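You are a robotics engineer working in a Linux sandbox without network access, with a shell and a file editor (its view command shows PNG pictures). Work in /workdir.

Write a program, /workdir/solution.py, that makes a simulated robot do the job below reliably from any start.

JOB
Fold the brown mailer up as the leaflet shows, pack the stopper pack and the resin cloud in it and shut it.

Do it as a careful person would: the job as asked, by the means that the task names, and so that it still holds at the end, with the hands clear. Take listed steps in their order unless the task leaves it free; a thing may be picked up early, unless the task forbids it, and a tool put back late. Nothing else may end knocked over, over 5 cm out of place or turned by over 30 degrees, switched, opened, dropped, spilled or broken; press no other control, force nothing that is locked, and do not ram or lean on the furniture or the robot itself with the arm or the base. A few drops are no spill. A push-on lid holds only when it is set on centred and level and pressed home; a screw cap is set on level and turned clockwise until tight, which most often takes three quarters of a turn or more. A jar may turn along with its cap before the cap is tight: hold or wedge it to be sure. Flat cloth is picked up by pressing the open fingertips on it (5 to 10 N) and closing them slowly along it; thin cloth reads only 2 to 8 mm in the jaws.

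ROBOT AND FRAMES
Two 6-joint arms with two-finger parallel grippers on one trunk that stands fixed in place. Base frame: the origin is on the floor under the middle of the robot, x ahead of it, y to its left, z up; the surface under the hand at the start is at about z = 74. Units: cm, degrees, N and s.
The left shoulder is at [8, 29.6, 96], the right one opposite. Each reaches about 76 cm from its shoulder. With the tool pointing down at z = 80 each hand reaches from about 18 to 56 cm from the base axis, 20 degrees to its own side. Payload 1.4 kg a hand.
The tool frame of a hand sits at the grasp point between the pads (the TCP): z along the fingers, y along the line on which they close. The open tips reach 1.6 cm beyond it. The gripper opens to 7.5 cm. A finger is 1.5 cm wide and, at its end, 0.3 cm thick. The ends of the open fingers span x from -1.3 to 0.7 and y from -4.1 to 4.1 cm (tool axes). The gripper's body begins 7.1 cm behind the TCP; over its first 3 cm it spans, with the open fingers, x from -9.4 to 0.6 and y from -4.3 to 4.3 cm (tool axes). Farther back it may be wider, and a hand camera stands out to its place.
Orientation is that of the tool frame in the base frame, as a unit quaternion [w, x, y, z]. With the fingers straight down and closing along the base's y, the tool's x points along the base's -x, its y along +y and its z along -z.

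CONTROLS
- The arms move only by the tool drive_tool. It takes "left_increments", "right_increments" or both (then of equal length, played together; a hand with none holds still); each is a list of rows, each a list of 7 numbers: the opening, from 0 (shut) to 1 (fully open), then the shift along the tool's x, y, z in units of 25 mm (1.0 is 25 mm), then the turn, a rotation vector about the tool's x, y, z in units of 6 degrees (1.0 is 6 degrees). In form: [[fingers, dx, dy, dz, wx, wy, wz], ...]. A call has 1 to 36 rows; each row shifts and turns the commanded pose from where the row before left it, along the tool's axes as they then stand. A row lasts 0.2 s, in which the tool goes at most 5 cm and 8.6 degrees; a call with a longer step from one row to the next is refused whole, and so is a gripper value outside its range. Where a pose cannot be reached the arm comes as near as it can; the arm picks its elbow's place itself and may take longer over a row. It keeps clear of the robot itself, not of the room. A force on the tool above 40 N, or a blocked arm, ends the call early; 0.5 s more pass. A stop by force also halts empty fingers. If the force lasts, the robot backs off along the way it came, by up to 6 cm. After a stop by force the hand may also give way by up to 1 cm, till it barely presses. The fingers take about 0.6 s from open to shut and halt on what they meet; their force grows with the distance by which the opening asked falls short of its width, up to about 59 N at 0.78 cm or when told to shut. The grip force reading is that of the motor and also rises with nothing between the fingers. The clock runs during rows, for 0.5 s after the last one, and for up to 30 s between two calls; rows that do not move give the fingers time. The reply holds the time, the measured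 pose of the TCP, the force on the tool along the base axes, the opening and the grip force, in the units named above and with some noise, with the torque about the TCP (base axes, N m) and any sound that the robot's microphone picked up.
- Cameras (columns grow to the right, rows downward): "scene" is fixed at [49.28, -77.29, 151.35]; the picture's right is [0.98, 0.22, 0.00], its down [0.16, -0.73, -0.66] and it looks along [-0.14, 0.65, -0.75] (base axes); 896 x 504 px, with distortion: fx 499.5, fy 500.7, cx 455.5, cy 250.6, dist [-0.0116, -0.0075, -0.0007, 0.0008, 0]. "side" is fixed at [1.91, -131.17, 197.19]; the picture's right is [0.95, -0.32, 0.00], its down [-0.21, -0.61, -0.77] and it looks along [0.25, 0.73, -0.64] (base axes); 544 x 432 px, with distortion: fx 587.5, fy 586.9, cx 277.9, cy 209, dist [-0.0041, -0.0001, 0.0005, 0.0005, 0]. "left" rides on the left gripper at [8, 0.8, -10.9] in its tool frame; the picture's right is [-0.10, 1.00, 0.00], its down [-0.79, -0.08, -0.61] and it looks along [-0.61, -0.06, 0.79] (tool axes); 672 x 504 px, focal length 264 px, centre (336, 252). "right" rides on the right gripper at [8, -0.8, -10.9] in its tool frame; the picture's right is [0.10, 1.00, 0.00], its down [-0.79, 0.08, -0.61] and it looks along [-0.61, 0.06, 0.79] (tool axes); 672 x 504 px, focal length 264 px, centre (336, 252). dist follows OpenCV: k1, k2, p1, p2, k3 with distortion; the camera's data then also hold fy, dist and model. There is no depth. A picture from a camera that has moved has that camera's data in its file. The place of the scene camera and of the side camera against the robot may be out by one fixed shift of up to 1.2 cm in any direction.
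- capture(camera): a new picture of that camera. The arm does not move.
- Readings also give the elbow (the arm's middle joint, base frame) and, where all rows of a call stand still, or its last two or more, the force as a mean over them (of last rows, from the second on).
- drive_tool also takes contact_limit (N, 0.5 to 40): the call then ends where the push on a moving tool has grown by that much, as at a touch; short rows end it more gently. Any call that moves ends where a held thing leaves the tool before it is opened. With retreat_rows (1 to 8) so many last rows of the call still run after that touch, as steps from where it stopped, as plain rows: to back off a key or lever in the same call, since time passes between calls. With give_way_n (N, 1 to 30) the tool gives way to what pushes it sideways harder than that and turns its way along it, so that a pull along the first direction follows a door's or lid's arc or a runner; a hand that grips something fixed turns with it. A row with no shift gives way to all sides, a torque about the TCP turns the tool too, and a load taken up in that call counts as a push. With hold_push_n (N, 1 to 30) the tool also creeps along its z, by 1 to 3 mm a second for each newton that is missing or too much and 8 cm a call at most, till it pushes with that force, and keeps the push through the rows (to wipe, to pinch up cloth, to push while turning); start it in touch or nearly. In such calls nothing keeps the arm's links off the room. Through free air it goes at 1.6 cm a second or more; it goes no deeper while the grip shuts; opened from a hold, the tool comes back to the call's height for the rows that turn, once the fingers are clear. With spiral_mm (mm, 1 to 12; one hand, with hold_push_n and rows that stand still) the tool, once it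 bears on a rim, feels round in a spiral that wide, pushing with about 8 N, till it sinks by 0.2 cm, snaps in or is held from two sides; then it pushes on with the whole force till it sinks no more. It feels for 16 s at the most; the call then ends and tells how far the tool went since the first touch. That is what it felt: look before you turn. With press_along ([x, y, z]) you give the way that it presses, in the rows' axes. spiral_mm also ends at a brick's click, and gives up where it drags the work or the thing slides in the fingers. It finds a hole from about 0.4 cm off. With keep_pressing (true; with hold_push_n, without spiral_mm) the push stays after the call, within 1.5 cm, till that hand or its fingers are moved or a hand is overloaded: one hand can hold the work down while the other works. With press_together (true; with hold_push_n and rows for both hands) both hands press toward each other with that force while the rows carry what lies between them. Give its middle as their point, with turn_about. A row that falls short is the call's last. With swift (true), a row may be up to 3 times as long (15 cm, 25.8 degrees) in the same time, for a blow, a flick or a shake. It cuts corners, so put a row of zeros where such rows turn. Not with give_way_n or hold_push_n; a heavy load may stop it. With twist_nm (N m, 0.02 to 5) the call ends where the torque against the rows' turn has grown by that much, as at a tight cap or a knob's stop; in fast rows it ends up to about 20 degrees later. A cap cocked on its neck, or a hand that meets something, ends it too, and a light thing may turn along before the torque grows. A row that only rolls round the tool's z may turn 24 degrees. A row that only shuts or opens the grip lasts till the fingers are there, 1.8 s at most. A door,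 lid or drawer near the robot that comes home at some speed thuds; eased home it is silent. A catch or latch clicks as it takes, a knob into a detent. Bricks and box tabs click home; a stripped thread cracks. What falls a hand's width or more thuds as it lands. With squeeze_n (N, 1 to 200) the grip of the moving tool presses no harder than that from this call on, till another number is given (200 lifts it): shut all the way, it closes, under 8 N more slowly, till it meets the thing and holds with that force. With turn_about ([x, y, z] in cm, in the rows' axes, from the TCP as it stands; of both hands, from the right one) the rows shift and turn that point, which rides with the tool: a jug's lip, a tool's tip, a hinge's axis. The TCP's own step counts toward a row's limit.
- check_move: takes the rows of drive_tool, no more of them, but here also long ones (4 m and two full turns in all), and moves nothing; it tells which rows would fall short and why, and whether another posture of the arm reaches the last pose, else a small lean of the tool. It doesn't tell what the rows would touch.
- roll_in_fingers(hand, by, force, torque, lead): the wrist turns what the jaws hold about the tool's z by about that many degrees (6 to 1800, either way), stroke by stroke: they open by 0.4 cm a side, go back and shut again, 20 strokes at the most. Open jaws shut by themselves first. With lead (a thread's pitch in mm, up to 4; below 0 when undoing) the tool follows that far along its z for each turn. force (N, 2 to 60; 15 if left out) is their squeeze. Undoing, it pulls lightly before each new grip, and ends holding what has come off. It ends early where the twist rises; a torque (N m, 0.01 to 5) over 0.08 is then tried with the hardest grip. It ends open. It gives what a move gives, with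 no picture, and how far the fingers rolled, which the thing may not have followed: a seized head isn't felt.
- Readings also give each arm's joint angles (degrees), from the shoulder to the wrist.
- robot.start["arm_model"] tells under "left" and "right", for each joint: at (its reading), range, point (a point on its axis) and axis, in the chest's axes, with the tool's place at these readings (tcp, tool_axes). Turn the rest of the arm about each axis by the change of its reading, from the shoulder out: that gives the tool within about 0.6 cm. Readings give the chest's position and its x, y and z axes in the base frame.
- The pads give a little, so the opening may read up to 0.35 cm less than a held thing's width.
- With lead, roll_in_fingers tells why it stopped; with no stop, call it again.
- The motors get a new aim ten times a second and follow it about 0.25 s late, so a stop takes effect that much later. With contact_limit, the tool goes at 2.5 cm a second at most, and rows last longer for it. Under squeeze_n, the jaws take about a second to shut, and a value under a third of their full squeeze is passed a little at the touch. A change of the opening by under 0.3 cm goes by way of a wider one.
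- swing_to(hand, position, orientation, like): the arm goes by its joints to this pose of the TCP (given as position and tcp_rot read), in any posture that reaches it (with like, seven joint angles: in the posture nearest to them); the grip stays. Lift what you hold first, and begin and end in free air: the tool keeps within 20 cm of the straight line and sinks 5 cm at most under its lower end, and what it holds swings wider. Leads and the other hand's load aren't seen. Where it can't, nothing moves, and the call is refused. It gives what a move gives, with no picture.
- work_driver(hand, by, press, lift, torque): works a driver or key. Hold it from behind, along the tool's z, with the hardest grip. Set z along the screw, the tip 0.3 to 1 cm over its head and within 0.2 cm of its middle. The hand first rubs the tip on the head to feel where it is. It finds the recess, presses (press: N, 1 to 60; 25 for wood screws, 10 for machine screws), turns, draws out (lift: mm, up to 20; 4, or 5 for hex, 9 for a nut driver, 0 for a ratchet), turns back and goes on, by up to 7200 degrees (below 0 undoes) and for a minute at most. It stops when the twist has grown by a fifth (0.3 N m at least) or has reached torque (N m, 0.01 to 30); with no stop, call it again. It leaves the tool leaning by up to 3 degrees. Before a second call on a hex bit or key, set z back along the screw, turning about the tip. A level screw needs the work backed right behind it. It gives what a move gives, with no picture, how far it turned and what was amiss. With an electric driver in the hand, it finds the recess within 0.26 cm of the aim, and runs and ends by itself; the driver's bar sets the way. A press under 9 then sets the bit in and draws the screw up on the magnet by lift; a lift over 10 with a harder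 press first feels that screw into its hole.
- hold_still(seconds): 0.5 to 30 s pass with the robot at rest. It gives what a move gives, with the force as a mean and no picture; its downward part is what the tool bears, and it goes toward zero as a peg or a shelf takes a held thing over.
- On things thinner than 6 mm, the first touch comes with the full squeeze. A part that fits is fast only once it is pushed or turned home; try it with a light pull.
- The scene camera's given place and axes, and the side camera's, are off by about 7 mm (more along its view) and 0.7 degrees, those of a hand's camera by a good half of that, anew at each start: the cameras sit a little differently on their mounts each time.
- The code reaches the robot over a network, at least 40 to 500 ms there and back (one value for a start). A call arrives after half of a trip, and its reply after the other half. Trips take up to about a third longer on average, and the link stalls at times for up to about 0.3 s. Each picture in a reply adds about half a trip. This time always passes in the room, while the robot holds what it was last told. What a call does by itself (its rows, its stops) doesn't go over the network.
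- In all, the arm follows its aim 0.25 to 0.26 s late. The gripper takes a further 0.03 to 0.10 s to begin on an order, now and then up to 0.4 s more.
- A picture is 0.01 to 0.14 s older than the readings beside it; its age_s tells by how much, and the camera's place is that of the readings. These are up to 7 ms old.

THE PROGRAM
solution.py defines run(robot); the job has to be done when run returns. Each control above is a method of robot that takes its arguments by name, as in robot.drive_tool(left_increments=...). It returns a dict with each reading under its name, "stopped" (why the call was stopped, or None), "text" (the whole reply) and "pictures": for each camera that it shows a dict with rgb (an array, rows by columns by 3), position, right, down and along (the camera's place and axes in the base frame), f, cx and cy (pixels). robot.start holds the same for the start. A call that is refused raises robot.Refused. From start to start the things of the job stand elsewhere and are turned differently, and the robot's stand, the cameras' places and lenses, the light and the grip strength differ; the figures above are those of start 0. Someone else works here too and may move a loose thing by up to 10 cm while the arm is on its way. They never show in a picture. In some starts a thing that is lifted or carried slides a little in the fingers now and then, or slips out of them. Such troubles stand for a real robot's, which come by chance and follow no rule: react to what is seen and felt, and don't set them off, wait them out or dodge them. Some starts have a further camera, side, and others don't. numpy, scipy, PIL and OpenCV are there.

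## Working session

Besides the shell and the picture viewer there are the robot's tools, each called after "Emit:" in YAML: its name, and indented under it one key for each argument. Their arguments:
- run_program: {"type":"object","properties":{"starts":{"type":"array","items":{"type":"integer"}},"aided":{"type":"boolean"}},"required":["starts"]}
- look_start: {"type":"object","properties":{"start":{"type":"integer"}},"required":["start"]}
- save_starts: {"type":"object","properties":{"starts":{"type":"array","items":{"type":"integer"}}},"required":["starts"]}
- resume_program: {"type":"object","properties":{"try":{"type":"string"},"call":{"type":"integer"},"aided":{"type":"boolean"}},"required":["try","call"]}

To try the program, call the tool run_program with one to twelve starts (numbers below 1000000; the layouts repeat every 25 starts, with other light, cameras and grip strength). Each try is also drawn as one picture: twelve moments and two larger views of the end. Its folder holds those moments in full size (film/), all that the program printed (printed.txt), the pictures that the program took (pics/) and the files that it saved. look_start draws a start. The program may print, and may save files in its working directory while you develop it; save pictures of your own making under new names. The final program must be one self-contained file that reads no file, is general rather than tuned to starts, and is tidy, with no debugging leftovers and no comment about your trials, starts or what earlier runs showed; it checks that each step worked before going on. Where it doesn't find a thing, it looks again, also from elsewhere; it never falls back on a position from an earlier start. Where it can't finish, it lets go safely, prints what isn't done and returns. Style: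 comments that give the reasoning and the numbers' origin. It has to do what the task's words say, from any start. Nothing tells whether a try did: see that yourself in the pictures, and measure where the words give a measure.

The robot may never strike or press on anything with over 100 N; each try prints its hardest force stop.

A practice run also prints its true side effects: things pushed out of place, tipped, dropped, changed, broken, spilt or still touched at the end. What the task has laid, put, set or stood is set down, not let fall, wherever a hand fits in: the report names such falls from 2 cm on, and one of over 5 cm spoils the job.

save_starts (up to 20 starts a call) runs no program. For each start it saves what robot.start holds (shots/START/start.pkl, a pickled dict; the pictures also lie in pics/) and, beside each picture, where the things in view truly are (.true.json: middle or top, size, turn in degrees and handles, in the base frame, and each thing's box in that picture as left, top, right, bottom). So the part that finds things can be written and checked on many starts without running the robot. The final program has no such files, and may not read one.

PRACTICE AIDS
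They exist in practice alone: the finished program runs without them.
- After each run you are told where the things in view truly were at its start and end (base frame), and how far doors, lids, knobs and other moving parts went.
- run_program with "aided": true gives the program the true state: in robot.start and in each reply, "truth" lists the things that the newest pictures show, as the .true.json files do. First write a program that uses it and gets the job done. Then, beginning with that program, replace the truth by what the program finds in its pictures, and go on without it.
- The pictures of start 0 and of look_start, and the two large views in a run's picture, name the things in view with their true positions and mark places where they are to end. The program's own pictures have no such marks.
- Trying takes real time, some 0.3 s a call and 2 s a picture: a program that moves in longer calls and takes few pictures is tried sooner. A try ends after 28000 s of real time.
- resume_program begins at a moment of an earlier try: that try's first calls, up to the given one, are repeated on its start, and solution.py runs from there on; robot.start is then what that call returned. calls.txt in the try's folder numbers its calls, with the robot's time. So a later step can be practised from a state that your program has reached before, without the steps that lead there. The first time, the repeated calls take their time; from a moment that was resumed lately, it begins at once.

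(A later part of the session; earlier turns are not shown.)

```bash
cd /workdir && ls && wc -l src/*.py exp/*.py && cat src/a_base.py src/f_rig.py
```

```text
__pycache__
clr.py
dev.py
dry
exp
last
lg
log.txt
mk
mont
pics
runs
shots
show
sim
sm
solution.py
src
start0
t.py
t2.py
v
  148 src/a_base.py
   28 src/b_cam.py
  125 src/c_model.py
  203 src/d_fit.py
  112 src/e_state.py
  137 src/f_rig.py
  322 src/g_fold.py
   75 exp/dbg.py
   14 exp/e1.py
    4 exp/e2.py
   16 exp/e3.py
   66 exp/lib0.py
 1250 total
import re

import numpy as np
import cv2
from scipy.optimize import least_squares
from scipy.spatial.transform import Rotation

HANDS = ("left", "right")
UP = np.array([0.0, 0.0, 1.0])


def vec(*a):
    return np.array(a, float)


def unit(v):
    v = np.asarray(v, float)
    return v / np.linalg.norm(v)


def rot(axis, deg):
    """Rotation matrix about an axis."""
    return cv2.Rodrigues(unit(axis) * np.radians(deg))[0]


def rotvec(R):
    """Rotation vector of a matrix, in degrees."""
    return np.degrees(Rotation.from_matrix(R).as_rotvec())


def from_rotvec(w):
    return cv2.Rodrigues(np.radians(np.asarray(w, float)))[0]


def rx(a):
    return rot((1, 0, 0), a)


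def ry(a):
    return rot((0, 1, 0), a)


def rz(a):
    return rot((0, 0, 1), a)


def pose(p=(0, 0, 0), R=None):
    T = np.eye(4)
    T[:3, 3] = p
    if R is not None:
        T[:3, :3] = R
    return T


def inv(T):
    R = T[:3, :3].T
    return pose(-R @ T[:3, 3], R)


def apply(T, pts):
    return np.asarray(pts, float) @ T[:3, :3].T + T[:3, 3]


def between(A, B, s):
    """The pose a share s of the way from A to B."""
    w = rotvec(A[:3, :3].T @ B[:3, :3])
    return pose(A[:3, 3] + s * (B[:3, 3] - A[:3, 3]), A[:3, :3] @ from_rotvec(s * w))


def wrap(a):
    return (a + 180.0) % 360.0 - 180.0


def sind(a):
    return np.sin(np.radians(a))


def cosd(a):
    return np.cos(np.radians(a))


def atan2d(y, x):
    return np.degrees(np.arctan2(y, x))


# Link lengths and joint ranges as robot.start["arm_model"] gives them.
ARM_BASE = {"left": vec(6, 30, 96), "right": vec(6, -30, 96)}
UPPER_ARM, FOREARM, FOREARM_BEND = 26.4, np.hypot(24.5, 6.0), atan2d(6.0, 24.5)
WRIST_LINK = 7.4
WRIST_IN_TOOL = vec(-4.4, 0, -16.63)
TOOL_AT_ZERO = np.array([[0, 0, 1], [0, 1, 0], [-1, 0, 0]], float)
JOINT_LOW = vec(-148, -88, -88, -88, -88, -118)
JOINT_HIGH = vec(148, 118, 85, 88, 88, 118)


def joints_for(hand, T):
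    """Elbow-up joint angles for a tool pose, and the least room (degrees) to any limit."""
    w = apply(T, WRIST_IN_TOOL) - ARM_BASE[hand]
    a1 = atan2d(w[1], w[0])
    M = rz(-a1) @ T[:3, :3] @ TOOL_AT_ZERO.T
    pitch = atan2d(-M[2, 0], M[0, 0])
    a5 = np.degrees(np.arcsin(np.clip(M[1, 0], -1, 1)))
    a6 = atan2d(-M[1, 2], M[1, 1])
    r = np.hypot(w[0], w[1]) - 2.0 - WRIST_LINK * cosd(pitch)
    z = w[2] + WRIST_LINK * sind(pitch)
    d = np.hypot(r, z)
    c = (d * d - UPPER_ARM ** 2 - FOREARM ** 2) / (2 * UPPER_ARM * FOREARM)
    bend = np.degrees(np.arccos(np.clip(c, -1, 1)))
    a2 = 90 - atan2d(z, r) - atan2d(FOREARM * sind(bend), UPPER_ARM + FOREARM * cosd(bend))
    a3 = bend - 90 + FOREARM_BEND
    q = vec(a1, a2, a3, pitch - a2 - a3, a5, a6)
    room = min((q - JOINT_LOW).min(), (JOINT_HIGH - q).min(), 6.0 * (UPPER_ARM + FOREARM - d))
    return q, room


def tool_pose(reply, hand):
    w, x, y, z = reply[hand + "_tcp_rot"]
    return pose(reply[hand + "_position"], Rotation.from_quat([x, y, z, w]).as_matrix())


def arm_chain(hand, q):
    """Tool pose for joint angles, with a point on each joint's axis and that axis."""
    R1 = rz(q[0])
    R2 = R1 @ ry(q[1])
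    R3 = R2 @ ry(q[2])
    R4 = R3 @ ry(q[3])
    R5 = R4 @ rz(q[4])
    R = R5 @ rx(q[5]) @ TOOL_AT_ZERO
    shoulder = ARM_BASE[hand] + 2.0 * R1[:, 0]
    elbow = shoulder + UPPER_ARM * R2[:, 2]
    pitch = elbow + R3 @ (24.5, 0, 6.0)
    wrist = pitch + WRIST_LINK * R4[:, 0]
    points = np.array([ARM_BASE[hand], shoulder, elbow, pitch, wrist, wrist])
    axes = np.array([UP, R1[:, 1], R1[:, 1], R1[:, 1], R4[:, 2], R5[:, 0]])
    return pose(wrist - R @ WRIST_IN_TOOL, R), points, axes


JOINT_STIFFNESS = vec(250, 280, 250, 35, 14, 11)  # N m per radian, from force readings against lag


def pushing(hand, T, force, point):
    """The pose to command so that the soft arm, held at T, exerts a force with a point of its tool."""
    _, points, axes = arm_chain(hand, joints_for(hand, T)[0])
    p = apply(T, point)
    J = np.cross(axes, p - points)
    bend = J @ force / 100 / JOINT_STIFFNESS
    R = from_rotvec(np.degrees(bend @ axes)) @ T[:3, :3]
    return pose(p + bend @ J - R @ point, R)


class Failed(Exception):
    """A step could not be done."""


FULL_GAP = 7.5
TIP = vec(0, 0, 1.6)


def facing(z, x):
    """Tool orientation with the fingers along z and the camera's side toward x."""
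    z = unit(z)
    x = unit(np.asarray(x, float) - z * np.dot(x, z))
    return np.array([x, np.cross(z, x), z]).T


def lean(azimuth, tilt):
    """The direction that is tilted from straight down toward an azimuth."""
    return vec(sind(tilt) * cosd(azimuth), sind(tilt) * sind(azimuth), -cosd(tilt))


def tip_at(p, R, point=TIP):
    """Tool pose that puts a point of the tool (by default the middle of the tips) at p."""
    return pose(np.asarray(p, float) - R @ np.asarray(point, float), R)


class Rig:
    """The robot with its errors taken out: poses given to it and got from it are true ones."""

    def __init__(self, robot):
        self.robot = robot
        self.reply = robot.start
        self.est = Estimate()
        self.command = {h: tool_pose(self.reply, h) for h in HANDS}
        self.gap = {h: min(self.reply[h + "_finger_gap"], FULL_GAP) for h in HANDS}
        self.shifts = {h: [] for h in HANDS}

    def where(self, hand):
        return self.est.true_pose(hand, tool_pose(self.reply, hand))

    def aim(self, hand):
        return self.est.true_pose(hand, self.command[hand])

    def force(self, hand):
        return np.array(self.reply[hand + "_force"], float)

    def move(self, paths, step=2.5, turn=7.0, settle=0, **options):
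        """Lead hands through waypoints, each a pose or (pose, gap), step cm a row at most.

        The n-th waypoints of both hands are reached together. Returns False if the robot stopped."""
        paths = {h: p if isinstance(p, list) else [p] for h, p in paths.items()}
        rows = {h: [(self.command[h], self.gap[h])] for h in paths}
        for i in range(max(map(len, paths.values()))):
            legs, n = {}, 1
            for h, path in paths.items():
                A, a = B, b = rows[h][-1]
                if i < len(path):
                    B, b = path[i] if isinstance(path[i], tuple) else (path[i], a)
                    B = A if B is None else self.est.read_pose(h, B)
                legs[h] = (A, a, B, b)
                d = pose_change(A, B)
                n = max(n, np.linalg.norm(d[:3]) / step, np.linalg.norm(d[3:]) / turn, abs(b - a) / (2 * step))
            n = int(np.ceil(n - 1e-6))
            for h, (A, a, B, b) in legs.items():
                rows[h] += [(between(A, B, k / n), a + (b - a) * k / n) for k in range(1, n + 1)]
        rows = {h: r[1:] + r[-1:] * settle for h, r in rows.items()}
        trace_plan(self, rows)  # DEBUG
        done, total = 0, len(next(iter(rows.values())))
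        while done < total:
            calls = {}
            for h in rows:
                calls[h + "_increments"] = []
                for T, gap in rows[h][done:done + 36]:
                    D = inv(self.command[h]) @ T
                    shift, turn = D[:3, 3], rotvec(D[:3, :3])
                    # After a stop the first step can be longer than a row may be.
                    share = 1 / max(1, np.linalg.norm(shift) / 4.9, np.linalg.norm(turn) / 8.5)
                    self.command[h], self.gap[h] = between(self.command[h], T, share), gap
                    row = (np.clip(gap / FULL_GAP, 0, 1), *share * shift / 2.5, *share * turn / 6)
                    calls[h + "_increments"].append([float(v) for v in row])
            self.reply = self.robot.drive_tool(**calls, **options)
            trace_move(self, rows)  # DEBUG
            text = self.reply["text"]
            if not self.reply["stopped"] and "out of reach" not in text:
                done += 36
                continue
            # The robot then takes up its command from where the hand has got to.
            last = re.search(r"row (\d+)", text)
            done = min(done + (int(last[1]) if last else 36), total)
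            for h in rows:
                self.command[h], self.gap[h] = rows[h][done - 1]
                if h + " hand" in text:
                    self.command[h] = tool_pose(self.reply, h)
            # Card that gives way between the fingers is taken for a lost load; that is no reason to stop.
            if "left the tool" not in text:
                return False
        return True

    def swing(self, hand, T):
        """Go to a pose in free air by the joints, which also makes the command known again."""
        read = self.est.read_pose(hand, T)
        x, y, z, w = Rotation.from_matrix(read[:3, :3]).as_quat().tolist()
        self.reply = self.robot.swing_to(hand=hand, position=read[:3, 3].tolist(), orientation=[w, x, y, z])
        self.command[hand] = read
        trace_move(self, [hand])  # DEBUG

    def picture(self, camera):
        """A new picture with the camera's best known pose, and the pose that the robot gave."""
        pic = Picture(self.robot.capture(camera=camera)["pictures"][camera])
        if camera not in HANDS:
            read, pic.T = pic.T, nudged(pic.T, self.est.x[self.est.at[camera]])
            return pic, read
        gap = self.reply[camera + "_finger_gap"]
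        if gap > 7 and len(self.shifts[camera]) < 7:
            shift = mount_shift(pic, camera, gap)
            if shift is not None:
                self.shifts[camera].append(shift)
                self.est.mount[camera] = pose(np.median(self.shifts[camera], 0)) @ CAMERA_MOUNT[camera]
        pic.T = self.where(camera) @ self.est.mount[camera]
        return pic, tool_pose(self.reply, camera)

    def view(self, camera, pic):
        """The picture with the places blanked out where the arms are."""
        pieces = []
        ball = np.vstack([np.eye(3), -np.eye(3), block((-1, 1), (-1, 1), (-1, 1)) / 3 ** 0.5]) * 1.1
        for h in HANDS:
            T = self.where(h)
            margin = 0.1 if h == camera else 0.4
            pieces += [(apply(T, P), margin) for P in gripper_pieces(self.reply[h + "_finger_gap"])]
            if h != camera:
                pieces += [(np.vstack([a + r * ball, b + r * ball]), 0.3) for a, b, r in arm_capsules(h, T)]
        return View(pic, pieces)

    def look(self, camera, **options):
        pic, read = self.picture(camera)
        return self.est.see(camera, self.view(camera, pic), read, **options)
```

```bash
cd /workdir && cat src/g_fold.py
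```

```text
SIDE = {"left": -1, "right": 1}
OTHER = {"left": "right", "right": "left"}
LETTER = {"left": "L", "right": "R"}
CORNER = vec(0.5, 0, 1.6)  # the corner of the tips that is lowest when the tool leans over its camera


def turned(name, angles):
    return panel_poses(angles)[name]


def inward(turn, tilt, roll=0):
    """The right tool tilted toward the box, its tail turned and its camera rolled toward the front."""
    return facing(lean(180 - turn, tilt), lean(-turn, 90)) @ rz(roll)


class Folder:
    """The folds. Each is laid out for the right hand in the box frame and mirrored for the left."""

    def __init__(self, rig):
        self.rig, self.est = rig, rig.est

    def put(self, hand, T, force=None, point=TIP):
        """Base-frame pose for a right-handed pose in the box frame, pushing with a force if given."""
        s = SIDE[hand]
        B = self.est.box() @ np.diag((s, 1, 1, 1))
        T = B @ T @ np.diag((1, s, 1, 1))
        return T if force is None else pushing(hand, T, B[:3, :3] @ force, vec(*point) * (1, s, 1))

    def room(self, hand, T):
        T = self.est.read_pose(hand, T)
        return min(joints_for(hand, T)[1], 4 * self_clearance({hand: T}))

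    def fingertip(self, hand, p, press=0):
        """A pose, as upright as the reach allows, with the shut tips at p (base frame)."""
        way = atan2d(*(p - ARM_BASE[hand])[1::-1])
        for tilt in range(10, 51, 2):
            T = tip_at(p, facing(lean(way, tilt), lean(way + 180, 90)), CORNER)
            if self.room(hand, T) > 15:
                break
        return pushing(hand, T, -press * UP, CORNER)

    def slide(self, goal):
        rig = self.rig
        for _ in range(6):
            B = self.est.box()
            turn = rotvec(goal[:3, :3] @ B[:3, :3].T)[2]
            shift = goal[:3, 3] - B[:3, 3]
            if abs(turn) < 4 and np.linalg.norm(shift) < 1.8:
                return
            turn = np.clip(turn, -50, 50)

            def at(h, s, z=0.2, press=0):
                arm = rz((s - 0.5) * turn + 15) @ vec(0, -9.3 * SIDE[h], 0)
                return self.fingertip(h, B[:3, 3] + s * shift + arm + z * UP, press)

            rig.move({h: [(at(h, 0, 6), 0), at(h, 0, 1.2)] for h in HANDS}, 4)
            rig.move({h: [at(h, 0), at(h, 0, press=9)] for h in HANDS}, 0.4)
            rig.move({h: [at(h, s, press=9) for s in np.linspace(0, 1, 7)] for h in HANDS}, 1.2)
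            rig.move({h: [at(h, 1, 2), (at(h, 1, 10), FULL_GAP)] for h in HANDS}, 2)
            self.est.assume_box(pose(goal[:3, 3], rz(turn) @ B[:3, :3]), 1.2, 6)
            for h in HANDS:
                rig.look(h)
            tell()

    def prise(self, hand, wall, u, width, squeeze=16, press=14, hold=None):
        """Lift the front or back wall off the table."""
        rig, way, a0 = self.rig, PANELS[wall][2][1], max(self.est.angles()[wall], 0)
        R = facing(-UP, (1, 0, 0))
        gap = min(FULL_GAP, width * cosd(a0) + 1.4)
        inner = 5.15 + width * cosd(a0) + 0.5 - gap

        def at(a, gap, z=0.25, press=0, both=False, out=0):
            point = TIP + (0, way * gap / 2, 0)
            G.pt[hand] = point * (1, SIDE[hand], 1)  # DEBUG
            T = tip_at((u + out, way * inner, z - 0.3 * sind(max(a, 0))), rx(way * a) @ R, point)
            return self.put(hand, T, (0, 0, -press), TIP if both else point)

        level = -3.5
        by = max(a for a in range(20, 56, 2) if self.room(hand, at(a, gap - 0.6, press=20)) > 3)
        rig.move({hand: (at(level, gap, 6), gap)}, 4, squeeze_n=200)
        rig.look(hand)
        rig.move({hand: at(level, gap, 1.2 + width * sind(a0))})
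        rig.look(hand)
        rig.move({hand: [at(level, gap), at(level, gap, press=press, both=True)]}, 0.3)
        rig.move({hand: [(at(level, gap - 0.5, press=press, both=True), 5.0)]}, settle=5, squeeze_n=squeeze)
        rig.picture(hand); tell((by, rig.reply[hand + "_grip_force"]))
        if hold:
            hold()
        rig.move({hand: [at(a, gap - 0.6, press=21) for a in np.linspace(0, by, 8)]}, 2, 8, squeeze_n=8)
        rig.picture(hand); tell(rig.reply[hand + "_grip_force"])
        rig.reply = rig.robot.hold_still(seconds=5)
        rig.picture(hand); tell(rig.reply[hand + "_grip_force"])
        a = 0.56 * (by - 10)
        rig.move({hand: [at(a, gap - 0.6, press=15), (at(a, gap - 0.2, press=15), gap - 0.2), None, None,
                         at(a, gap - 0.2, 0.6), at(a, gap - 0.2, 2, out=3)]}, 0.6, 4)
        self.est.assume(wall, a, 6); self.est.assume_box(self.est.box(), .4, 2)
        self.est.assume(wall + "_ear" + LETTER[hand], 5 * (way > 0), 5); self.est.assume("lid", -2, 2)
        rig.move({hand: self.put(hand, tip_at((u + 3, 6 * way, 8), facing(lean(170, 15), (1, 0, 0))))}, squeeze_n=200)
        rig.look(hand, tries=[{wall: b} for b in np.arange(2, a + 8, 7)]); tell()
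        G.pt = {}  # DEBUG

    def press_floor(self, hand, u, v, R, force=22):
        T = tip_at((u, v, 0.2), R, CORNER)
        G.pt[hand] = CORNER  # DEBUG
        self.rig.move({hand: [(self.put(hand, pose(8 * UP) @ T), 0), self.put(hand, pose(1.2 * UP) @ T)]}, 4)
        self.rig.move({hand: [self.put(hand, T), self.put(hand, T, -force * UP, CORNER)]}, 0.4)

    def back_wall(self, hand):
        rig, holder, ear = self.rig, OTHER[hand], "back_ear" + LETTER[hand]

        def at(a, out=0):
            bent = np.interp(a, (30, 60, 90, 138), (27, 8, 0, -11))
            T = tip_at((10.9 + out, 8.8 + 0.4 * out, 0.15), facing((-cosd(33), -sind(33), 0), (0, -1, 0)))
            return self.put(hand, turned("back_earR", {"back": a, "back_earR": bent}) @ T)

        a0 = self.est.angles()["back"]
        rig.move({hand: [(at(a0, 5), 4.5), at(a0, 4)]})
        rig.look(hand); tell()
        rig.move({hand: at(a0)}, 0.7)
        rig.picture(hand); tell()
        rig.move({hand: (None, 0)}, squeeze_n=200)
        rig.picture(hand); tell()
        for a in (95, 120, max(a for a in range(120, 142) if self.room(hand, at(a)) > 2)):
            rig.move({hand: [at(b) for b in np.linspace(a0, a, 5)]}, 1, 5); a0 = a
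            rig.picture("scene"); tell()
        rig.robot.hold_still(seconds=18)
        rig.move({hand: [at(b) for b in np.linspace(135, 80, 6)]}, 1)
        rig.move({hand: [(None, 3), at(80, 5)]}, 1.5)
        self.est.assume("back", 80, 5)
        rig.picture("scene"); tell()

    def wall_grip(self, a=90, tilt=20, back=0, gap=0):
        T = tip_at((5.5, -5.15 + gap / 2, 4.3 + back), facing(lean(180, tilt), (1, 0, 0)))
        return turned("front", {"front": a - 90}) @ T

    def hold_side(self, hand):
        self.press_floor(hand, 19, -3, facing(lean(150, 30), (1, 0, 0)), 12)

    def front_wall(self, hand):
        rig, holder = self.rig, OTHER[hand]

        def scoop(a, gap, back=0, under=0):
            def edge(a):
                return 6.25 * vec(0, -cosd(a), sind(a))
            T = pose(edge(a) - edge(45) + (0, -under, 0)) @ self.wall_grip(45, 20, back, gap - 0.3)
            return self.put(hand, T), gap

        rig.move({hand: [(self.put(hand, tip_at((9, -11, 6), rx(25) @ facing(lean(180, 20), (1, 0, 0)))), 3)]}, 4)
        self.est.assume_box(self.est.box(), .4, 2); rig.look(hand); tell()
        a0 = self.est.angles()["front"]
        rig.move({hand: [scoop(a0, 3, 3, 0.5), scoop(a0, 3, 0, 0.5)]}, 1)
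        rig.picture(hand); tell()
        rig.move({hand: [scoop(a0, 1.4), scoop(45, 0.4), (None, 0)]}, 0.5)
        rig.picture(hand); tell()
        rig.move({holder: pose(3 * UP) @ rig.where(holder)})
        rig.move({hand: [self.put(hand, self.wall_grip(a)) for a in np.linspace(45, 90, 5)]}, 1)
        rig.picture("scene"); tell()
        self.carry(hand, pose((42, 14, 74), rz(-55)))
        rig.move({hand: [self.put(hand, self.wall_grip(a)) for a in np.linspace(90, 143, 7)]}, 1, 5)
        rig.picture("scene"); tell()
        rig.robot.hold_still(seconds=18)
        rig.move({hand: [self.put(hand, self.wall_grip(a)) for a in np.linspace(143, 90, 7)]}, 1)
        self.carry(hand, pose((43, 11, 74), rz(-64)))
        self.hold_side(holder)
        rig.move({hand: [self.put(hand, self.wall_grip(84)), (None, 3), self.put(hand, self.wall_grip(84, back=6))]}, 1.5)
        self.est.assume("front", 84, 4)
        rig.move({hand: self.put(hand, tip_at((17, 2, 10), facing(lean(180, 35), (1, 0, 0))))})
        rig.look(hand); tell()

    def take_front(self, hand):
        rig = self.rig
        a = self.est.angles()["front"]
        rig.move({hand: (self.put(hand, pose((3, 0, 0)) @ self.wall_grip(a, 40, 5)), 3.5)}, 4)
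        rig.look(hand); tell()
        a = self.est.angles()["front"]
        rig.move({hand: [self.put(hand, self.wall_grip(a, 40)), (None, 0), self.put(hand, self.wall_grip(90, 40))]}, 1)
        self.est.assume("front", 90, 3)


    def carry(self, hand, goal):
        B = self.est.box()
        T = inv(B) @ self.rig.aim(hand)
        self.rig.move({hand: [between(B, goal, s) @ T for s in np.linspace(0, 1, 5)]}, 2, 5)
        self.est.assume_box(goal, 0.5, 3)

    def push_flap(self, hand, name, path, end=155, hold=4):
        """Fold a flap with the shut fingertips; path gives the tool's pose for each angle of the flap."""
        rig, own = self.rig, name + LETTER[hand]

        def at(a, back=0):
            return self.put(hand, path(a) @ pose(-back * UP))

        a0 = self.est.angles()[own] - 28
        rig.move({hand: [(self.put(hand, pose((4.5, 0, 2)) @ path(a0)), 0), at(a0)]}, 3)
        for A in ((a0, 30), (30, 90), (90, end)):
            rig.move({hand: [at(a) for a in np.linspace(*A, 5)]}, 0.7)
            rig.picture(hand); tell()
        rig.robot.hold_still(seconds=hold)
        rig.move({hand: [at(a) for a in np.linspace(end, 65, 5)] + [at(65, 5)]}, 1.2)
        self.est.assume(own, 0.6 * (end - 15), 8)
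        rig.picture("scene"); rig.picture(hand); tell()

    def front_ear(self, hand):
        def path(a):
            return tip_at(apply(turned("front_earR", {"front": 90, "front_earR": a}), (11.8, -8.0, -0.45)), inward(0, 43))

        self.push_flap(hand, "front_ear", path)

    def back_ear(self, hand):
        def path(a):
            p = apply(turned("back_earR", {"back": 85, "back_earR": a}), (11.9, 6.3, -0.45))
            p[2] = np.interp(a, (30, 80, 150), (1.6, 1.4, 0.75))
            return tip_at(p, inward(np.interp(a, (0, 150), (20, 38)), 56, 90))

        self.push_flap(hand, "back_ear", path, 147)

    def wing(self, hand):
        angles = self.est.angles()

        def path(a):
            p = apply(turned("wingR", {**angles, "wingR": a}), (11.0, 15.0, -0.45))
            return tip_at(p, inward(np.interp(a, (0, 150), (20, 50)), 58, 90))

        self.push_flap(hand, "wing", path)

    def flap(self, hand, name, spot, R, follow, end, hold):
        """Clamp a flap, turn it by the wrist, and push it on with the finger that is behind it."""
        rig = self.rig
        angles = self.est.angles()
        own = name.replace("R", LETTER[hand])

        def at(a, gap, back=0):
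            p = apply(turned(name, {**angles, name: a}), (*spot, 0))
            point = TIP + (0, -np.sign(R[2, 1]) * gap / 2, back)
            G.pt[hand] = point * (1, SIDE[hand], 1)  # DEBUG
            wrist = np.interp(a, (0, 50, end), (0, *follow))
            return self.put(hand, tip_at(p, turned(name, {**angles, name: wrist})[:3, :3] @ R, point))

        a0 = angles[own]
        rig.move({hand: [(at(a0, BOARD, 5), 4)]}, 3)
        rig.move({hand: [at(a0, BOARD), (None, 0)]}, 1)
        rig.picture(hand); tell()
        rig.move({hand: [at(a, BOARD) for a in np.linspace(a0, 50, 5)]}, 1, 5)
        rig.picture(hand); tell()
        for A in ([(at(55, 0.7), 0.7), (at(65, 1.4), 1.4), (at(80, 2.2), 2.2), (at(95, 3), 3)], [at(a, 3) for a in np.linspace(95, end, 5)]):
            rig.move({hand: A}, 0.5, 5)
            rig.picture("scene"); rig.picture(hand); tell()
        rig.robot.hold_still(seconds=hold)
        rig.move({hand: [at(a, 3) for a in np.linspace(end, 75, 5)] + [at(70, 3, 5)]}, 1.2)
        self.est.assume(own, 0.6 * (end - 10), 8)
        rig.picture("scene"); rig.picture(hand); tell()
        G.pt = {}  # DEBUG

    def tuck(self, hand, end=150):
        self.flap(hand, "tuck", (2, 25.0), facing((-sind(40), -cosd(40), 0), (1, 0, 0)), (50, 70), end, 4)

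    def side_grip(self, z=3.2, v=-1.5, tilt=28, roll=0):
        return tip_at((8.5, v, z), ry(roll) @ facing(lean(90, tilt), (0, -1, 0)))

    def take_side(self, hand, **k):
        self.rig.move({hand: (self.put(hand, self.side_grip(9, **k)), 3.5)}, 4)
        self.rig.move({hand: [self.put(hand, self.side_grip(**k)), (None, 0)]}, 1.5)

    def side_wall(self, hand):
        rig, holder = self.rig, OTHER[hand]
        upright = facing(lean(90, 28), (0, -1, 0))
        foot = vec(8.84, -1, 0.15)

        def way(a):
            return vec(cosd(a), 0, sind(a))

        def at(total, tilt=45, gap=None, shift=(0, 0, 0)):
            """The inner fingertip lies on the inner wall, 1.6 cm from its end."""
            outer, top = min(total, 90), min(total, np.interp(total, (230, 260), (180, 165)))
            end = foot + 6.3 * way(outer) + 0.67 * way(top) + 6.2 * way(total)
            p = end - 1.6 * way(max(total, 45)) + 0.15 * way(max(total, 45) - 90) + shift
            if gap is None:
                gap = min((9.05 - p[0]) / cosd(tilt), FULL_GAP)
            point = TIP + (0, -gap / 2 * np.sign(upright[0, 1]), 0)
            G.pt[hand] = point * (1, SIDE[hand], 1)  # DEBUG
            return self.put(hand, tip_at(p, ry(tilt) @ upright, point)), gap

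        grip = rig.aim(holder)
        pivot = self.est.box() @ pose((-8.84 * SIDE[hand], 0, 0))
        rig.move({hand: [at(8, 45, 0, (-2, -1, 7)), at(9, 45, 0, (4.5, 0, 1.5))]}, 3)
        rig.move({holder: pivot @ pose(R=ry(-7 * SIDE[hand])) @ inv(pivot) @ grip}, 1, 3)
        rig.move({hand: [at(9, 45, 0, (3, 0, 0)), at(9, 45, 0, (-0.3, 0, 0))]}, 0.7)
        rig.picture(hand); tell()
        rig.move({hand: at(16, 45, 0), holder: grip}, 0.5, 3)
        for path in ([at(a, 45, 0) for a in (25, 35, 45)], [at(55, 45, 0), at(67, 45, 3), at(78, 45, 6), at(90, 45, FULL_GAP)],
                     [at(a, 45, FULL_GAP) for a in (110, 130, 150)], [at(170, 40), at(190, 25)], [at(205, 13), at(225, 4)],
                     [at(240, 0), at(255, 0)]):
            rig.move({hand: path}, 0.8)
            rig.picture(hand); tell()
        G.pt = {}  # DEBUG

    def latch(self, hand, use_hook=False):
        rig, holder = self.rig, OTHER[hand]

        def hook(a, out=0):
            p = apply(turned("wingR", {"back": a}), (10.8 + out, 15.0, -0.45))
            return self.put(holder, tip_at(p, inward(15, 58, 90)))

        def pinch(z, roll):
            return self.put(hand, self.side_grip(z, -1.0, roll=roll))

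        rig.move({hand: [(pinch(2.4, 0), 1.3)]}, 0.5); tell()
        if use_hook: rig.move({holder: [(None, 3), self.put(holder, pose((7, 0, 4)) @ self.wall_grip(90, 43)), (hook(58, 5), 0), hook(58)]}, 2.5); tell()
        if use_hook: rig.move({holder: [hook(a) for a in (70, 80, 90)]}, 0.7); rig.picture("scene"); tell()
        rig.move({hand: [pinch(2.0, -3), (None, 0)]}, 0.5, settle=4, squeeze_n=22)
        rig.picture(hand); tell()
        for z in (1.4, 0.9, 0.4):
            rig.move({hand: pinch(z, -5)}, 0.3); tell()
            if "click" in rig.reply["text"]:
                break
        else:
            raise Failed("no click")
        if use_hook: rig.move({holder: [hook(75), hook(70, 5)]})
        rig.move({hand: [pinch(1.6, 0), (None, 3), pinch(9, 0)]}, 1.5, squeeze_n=200)
        rig.picture("scene"); rig.picture(hand); tell()
```

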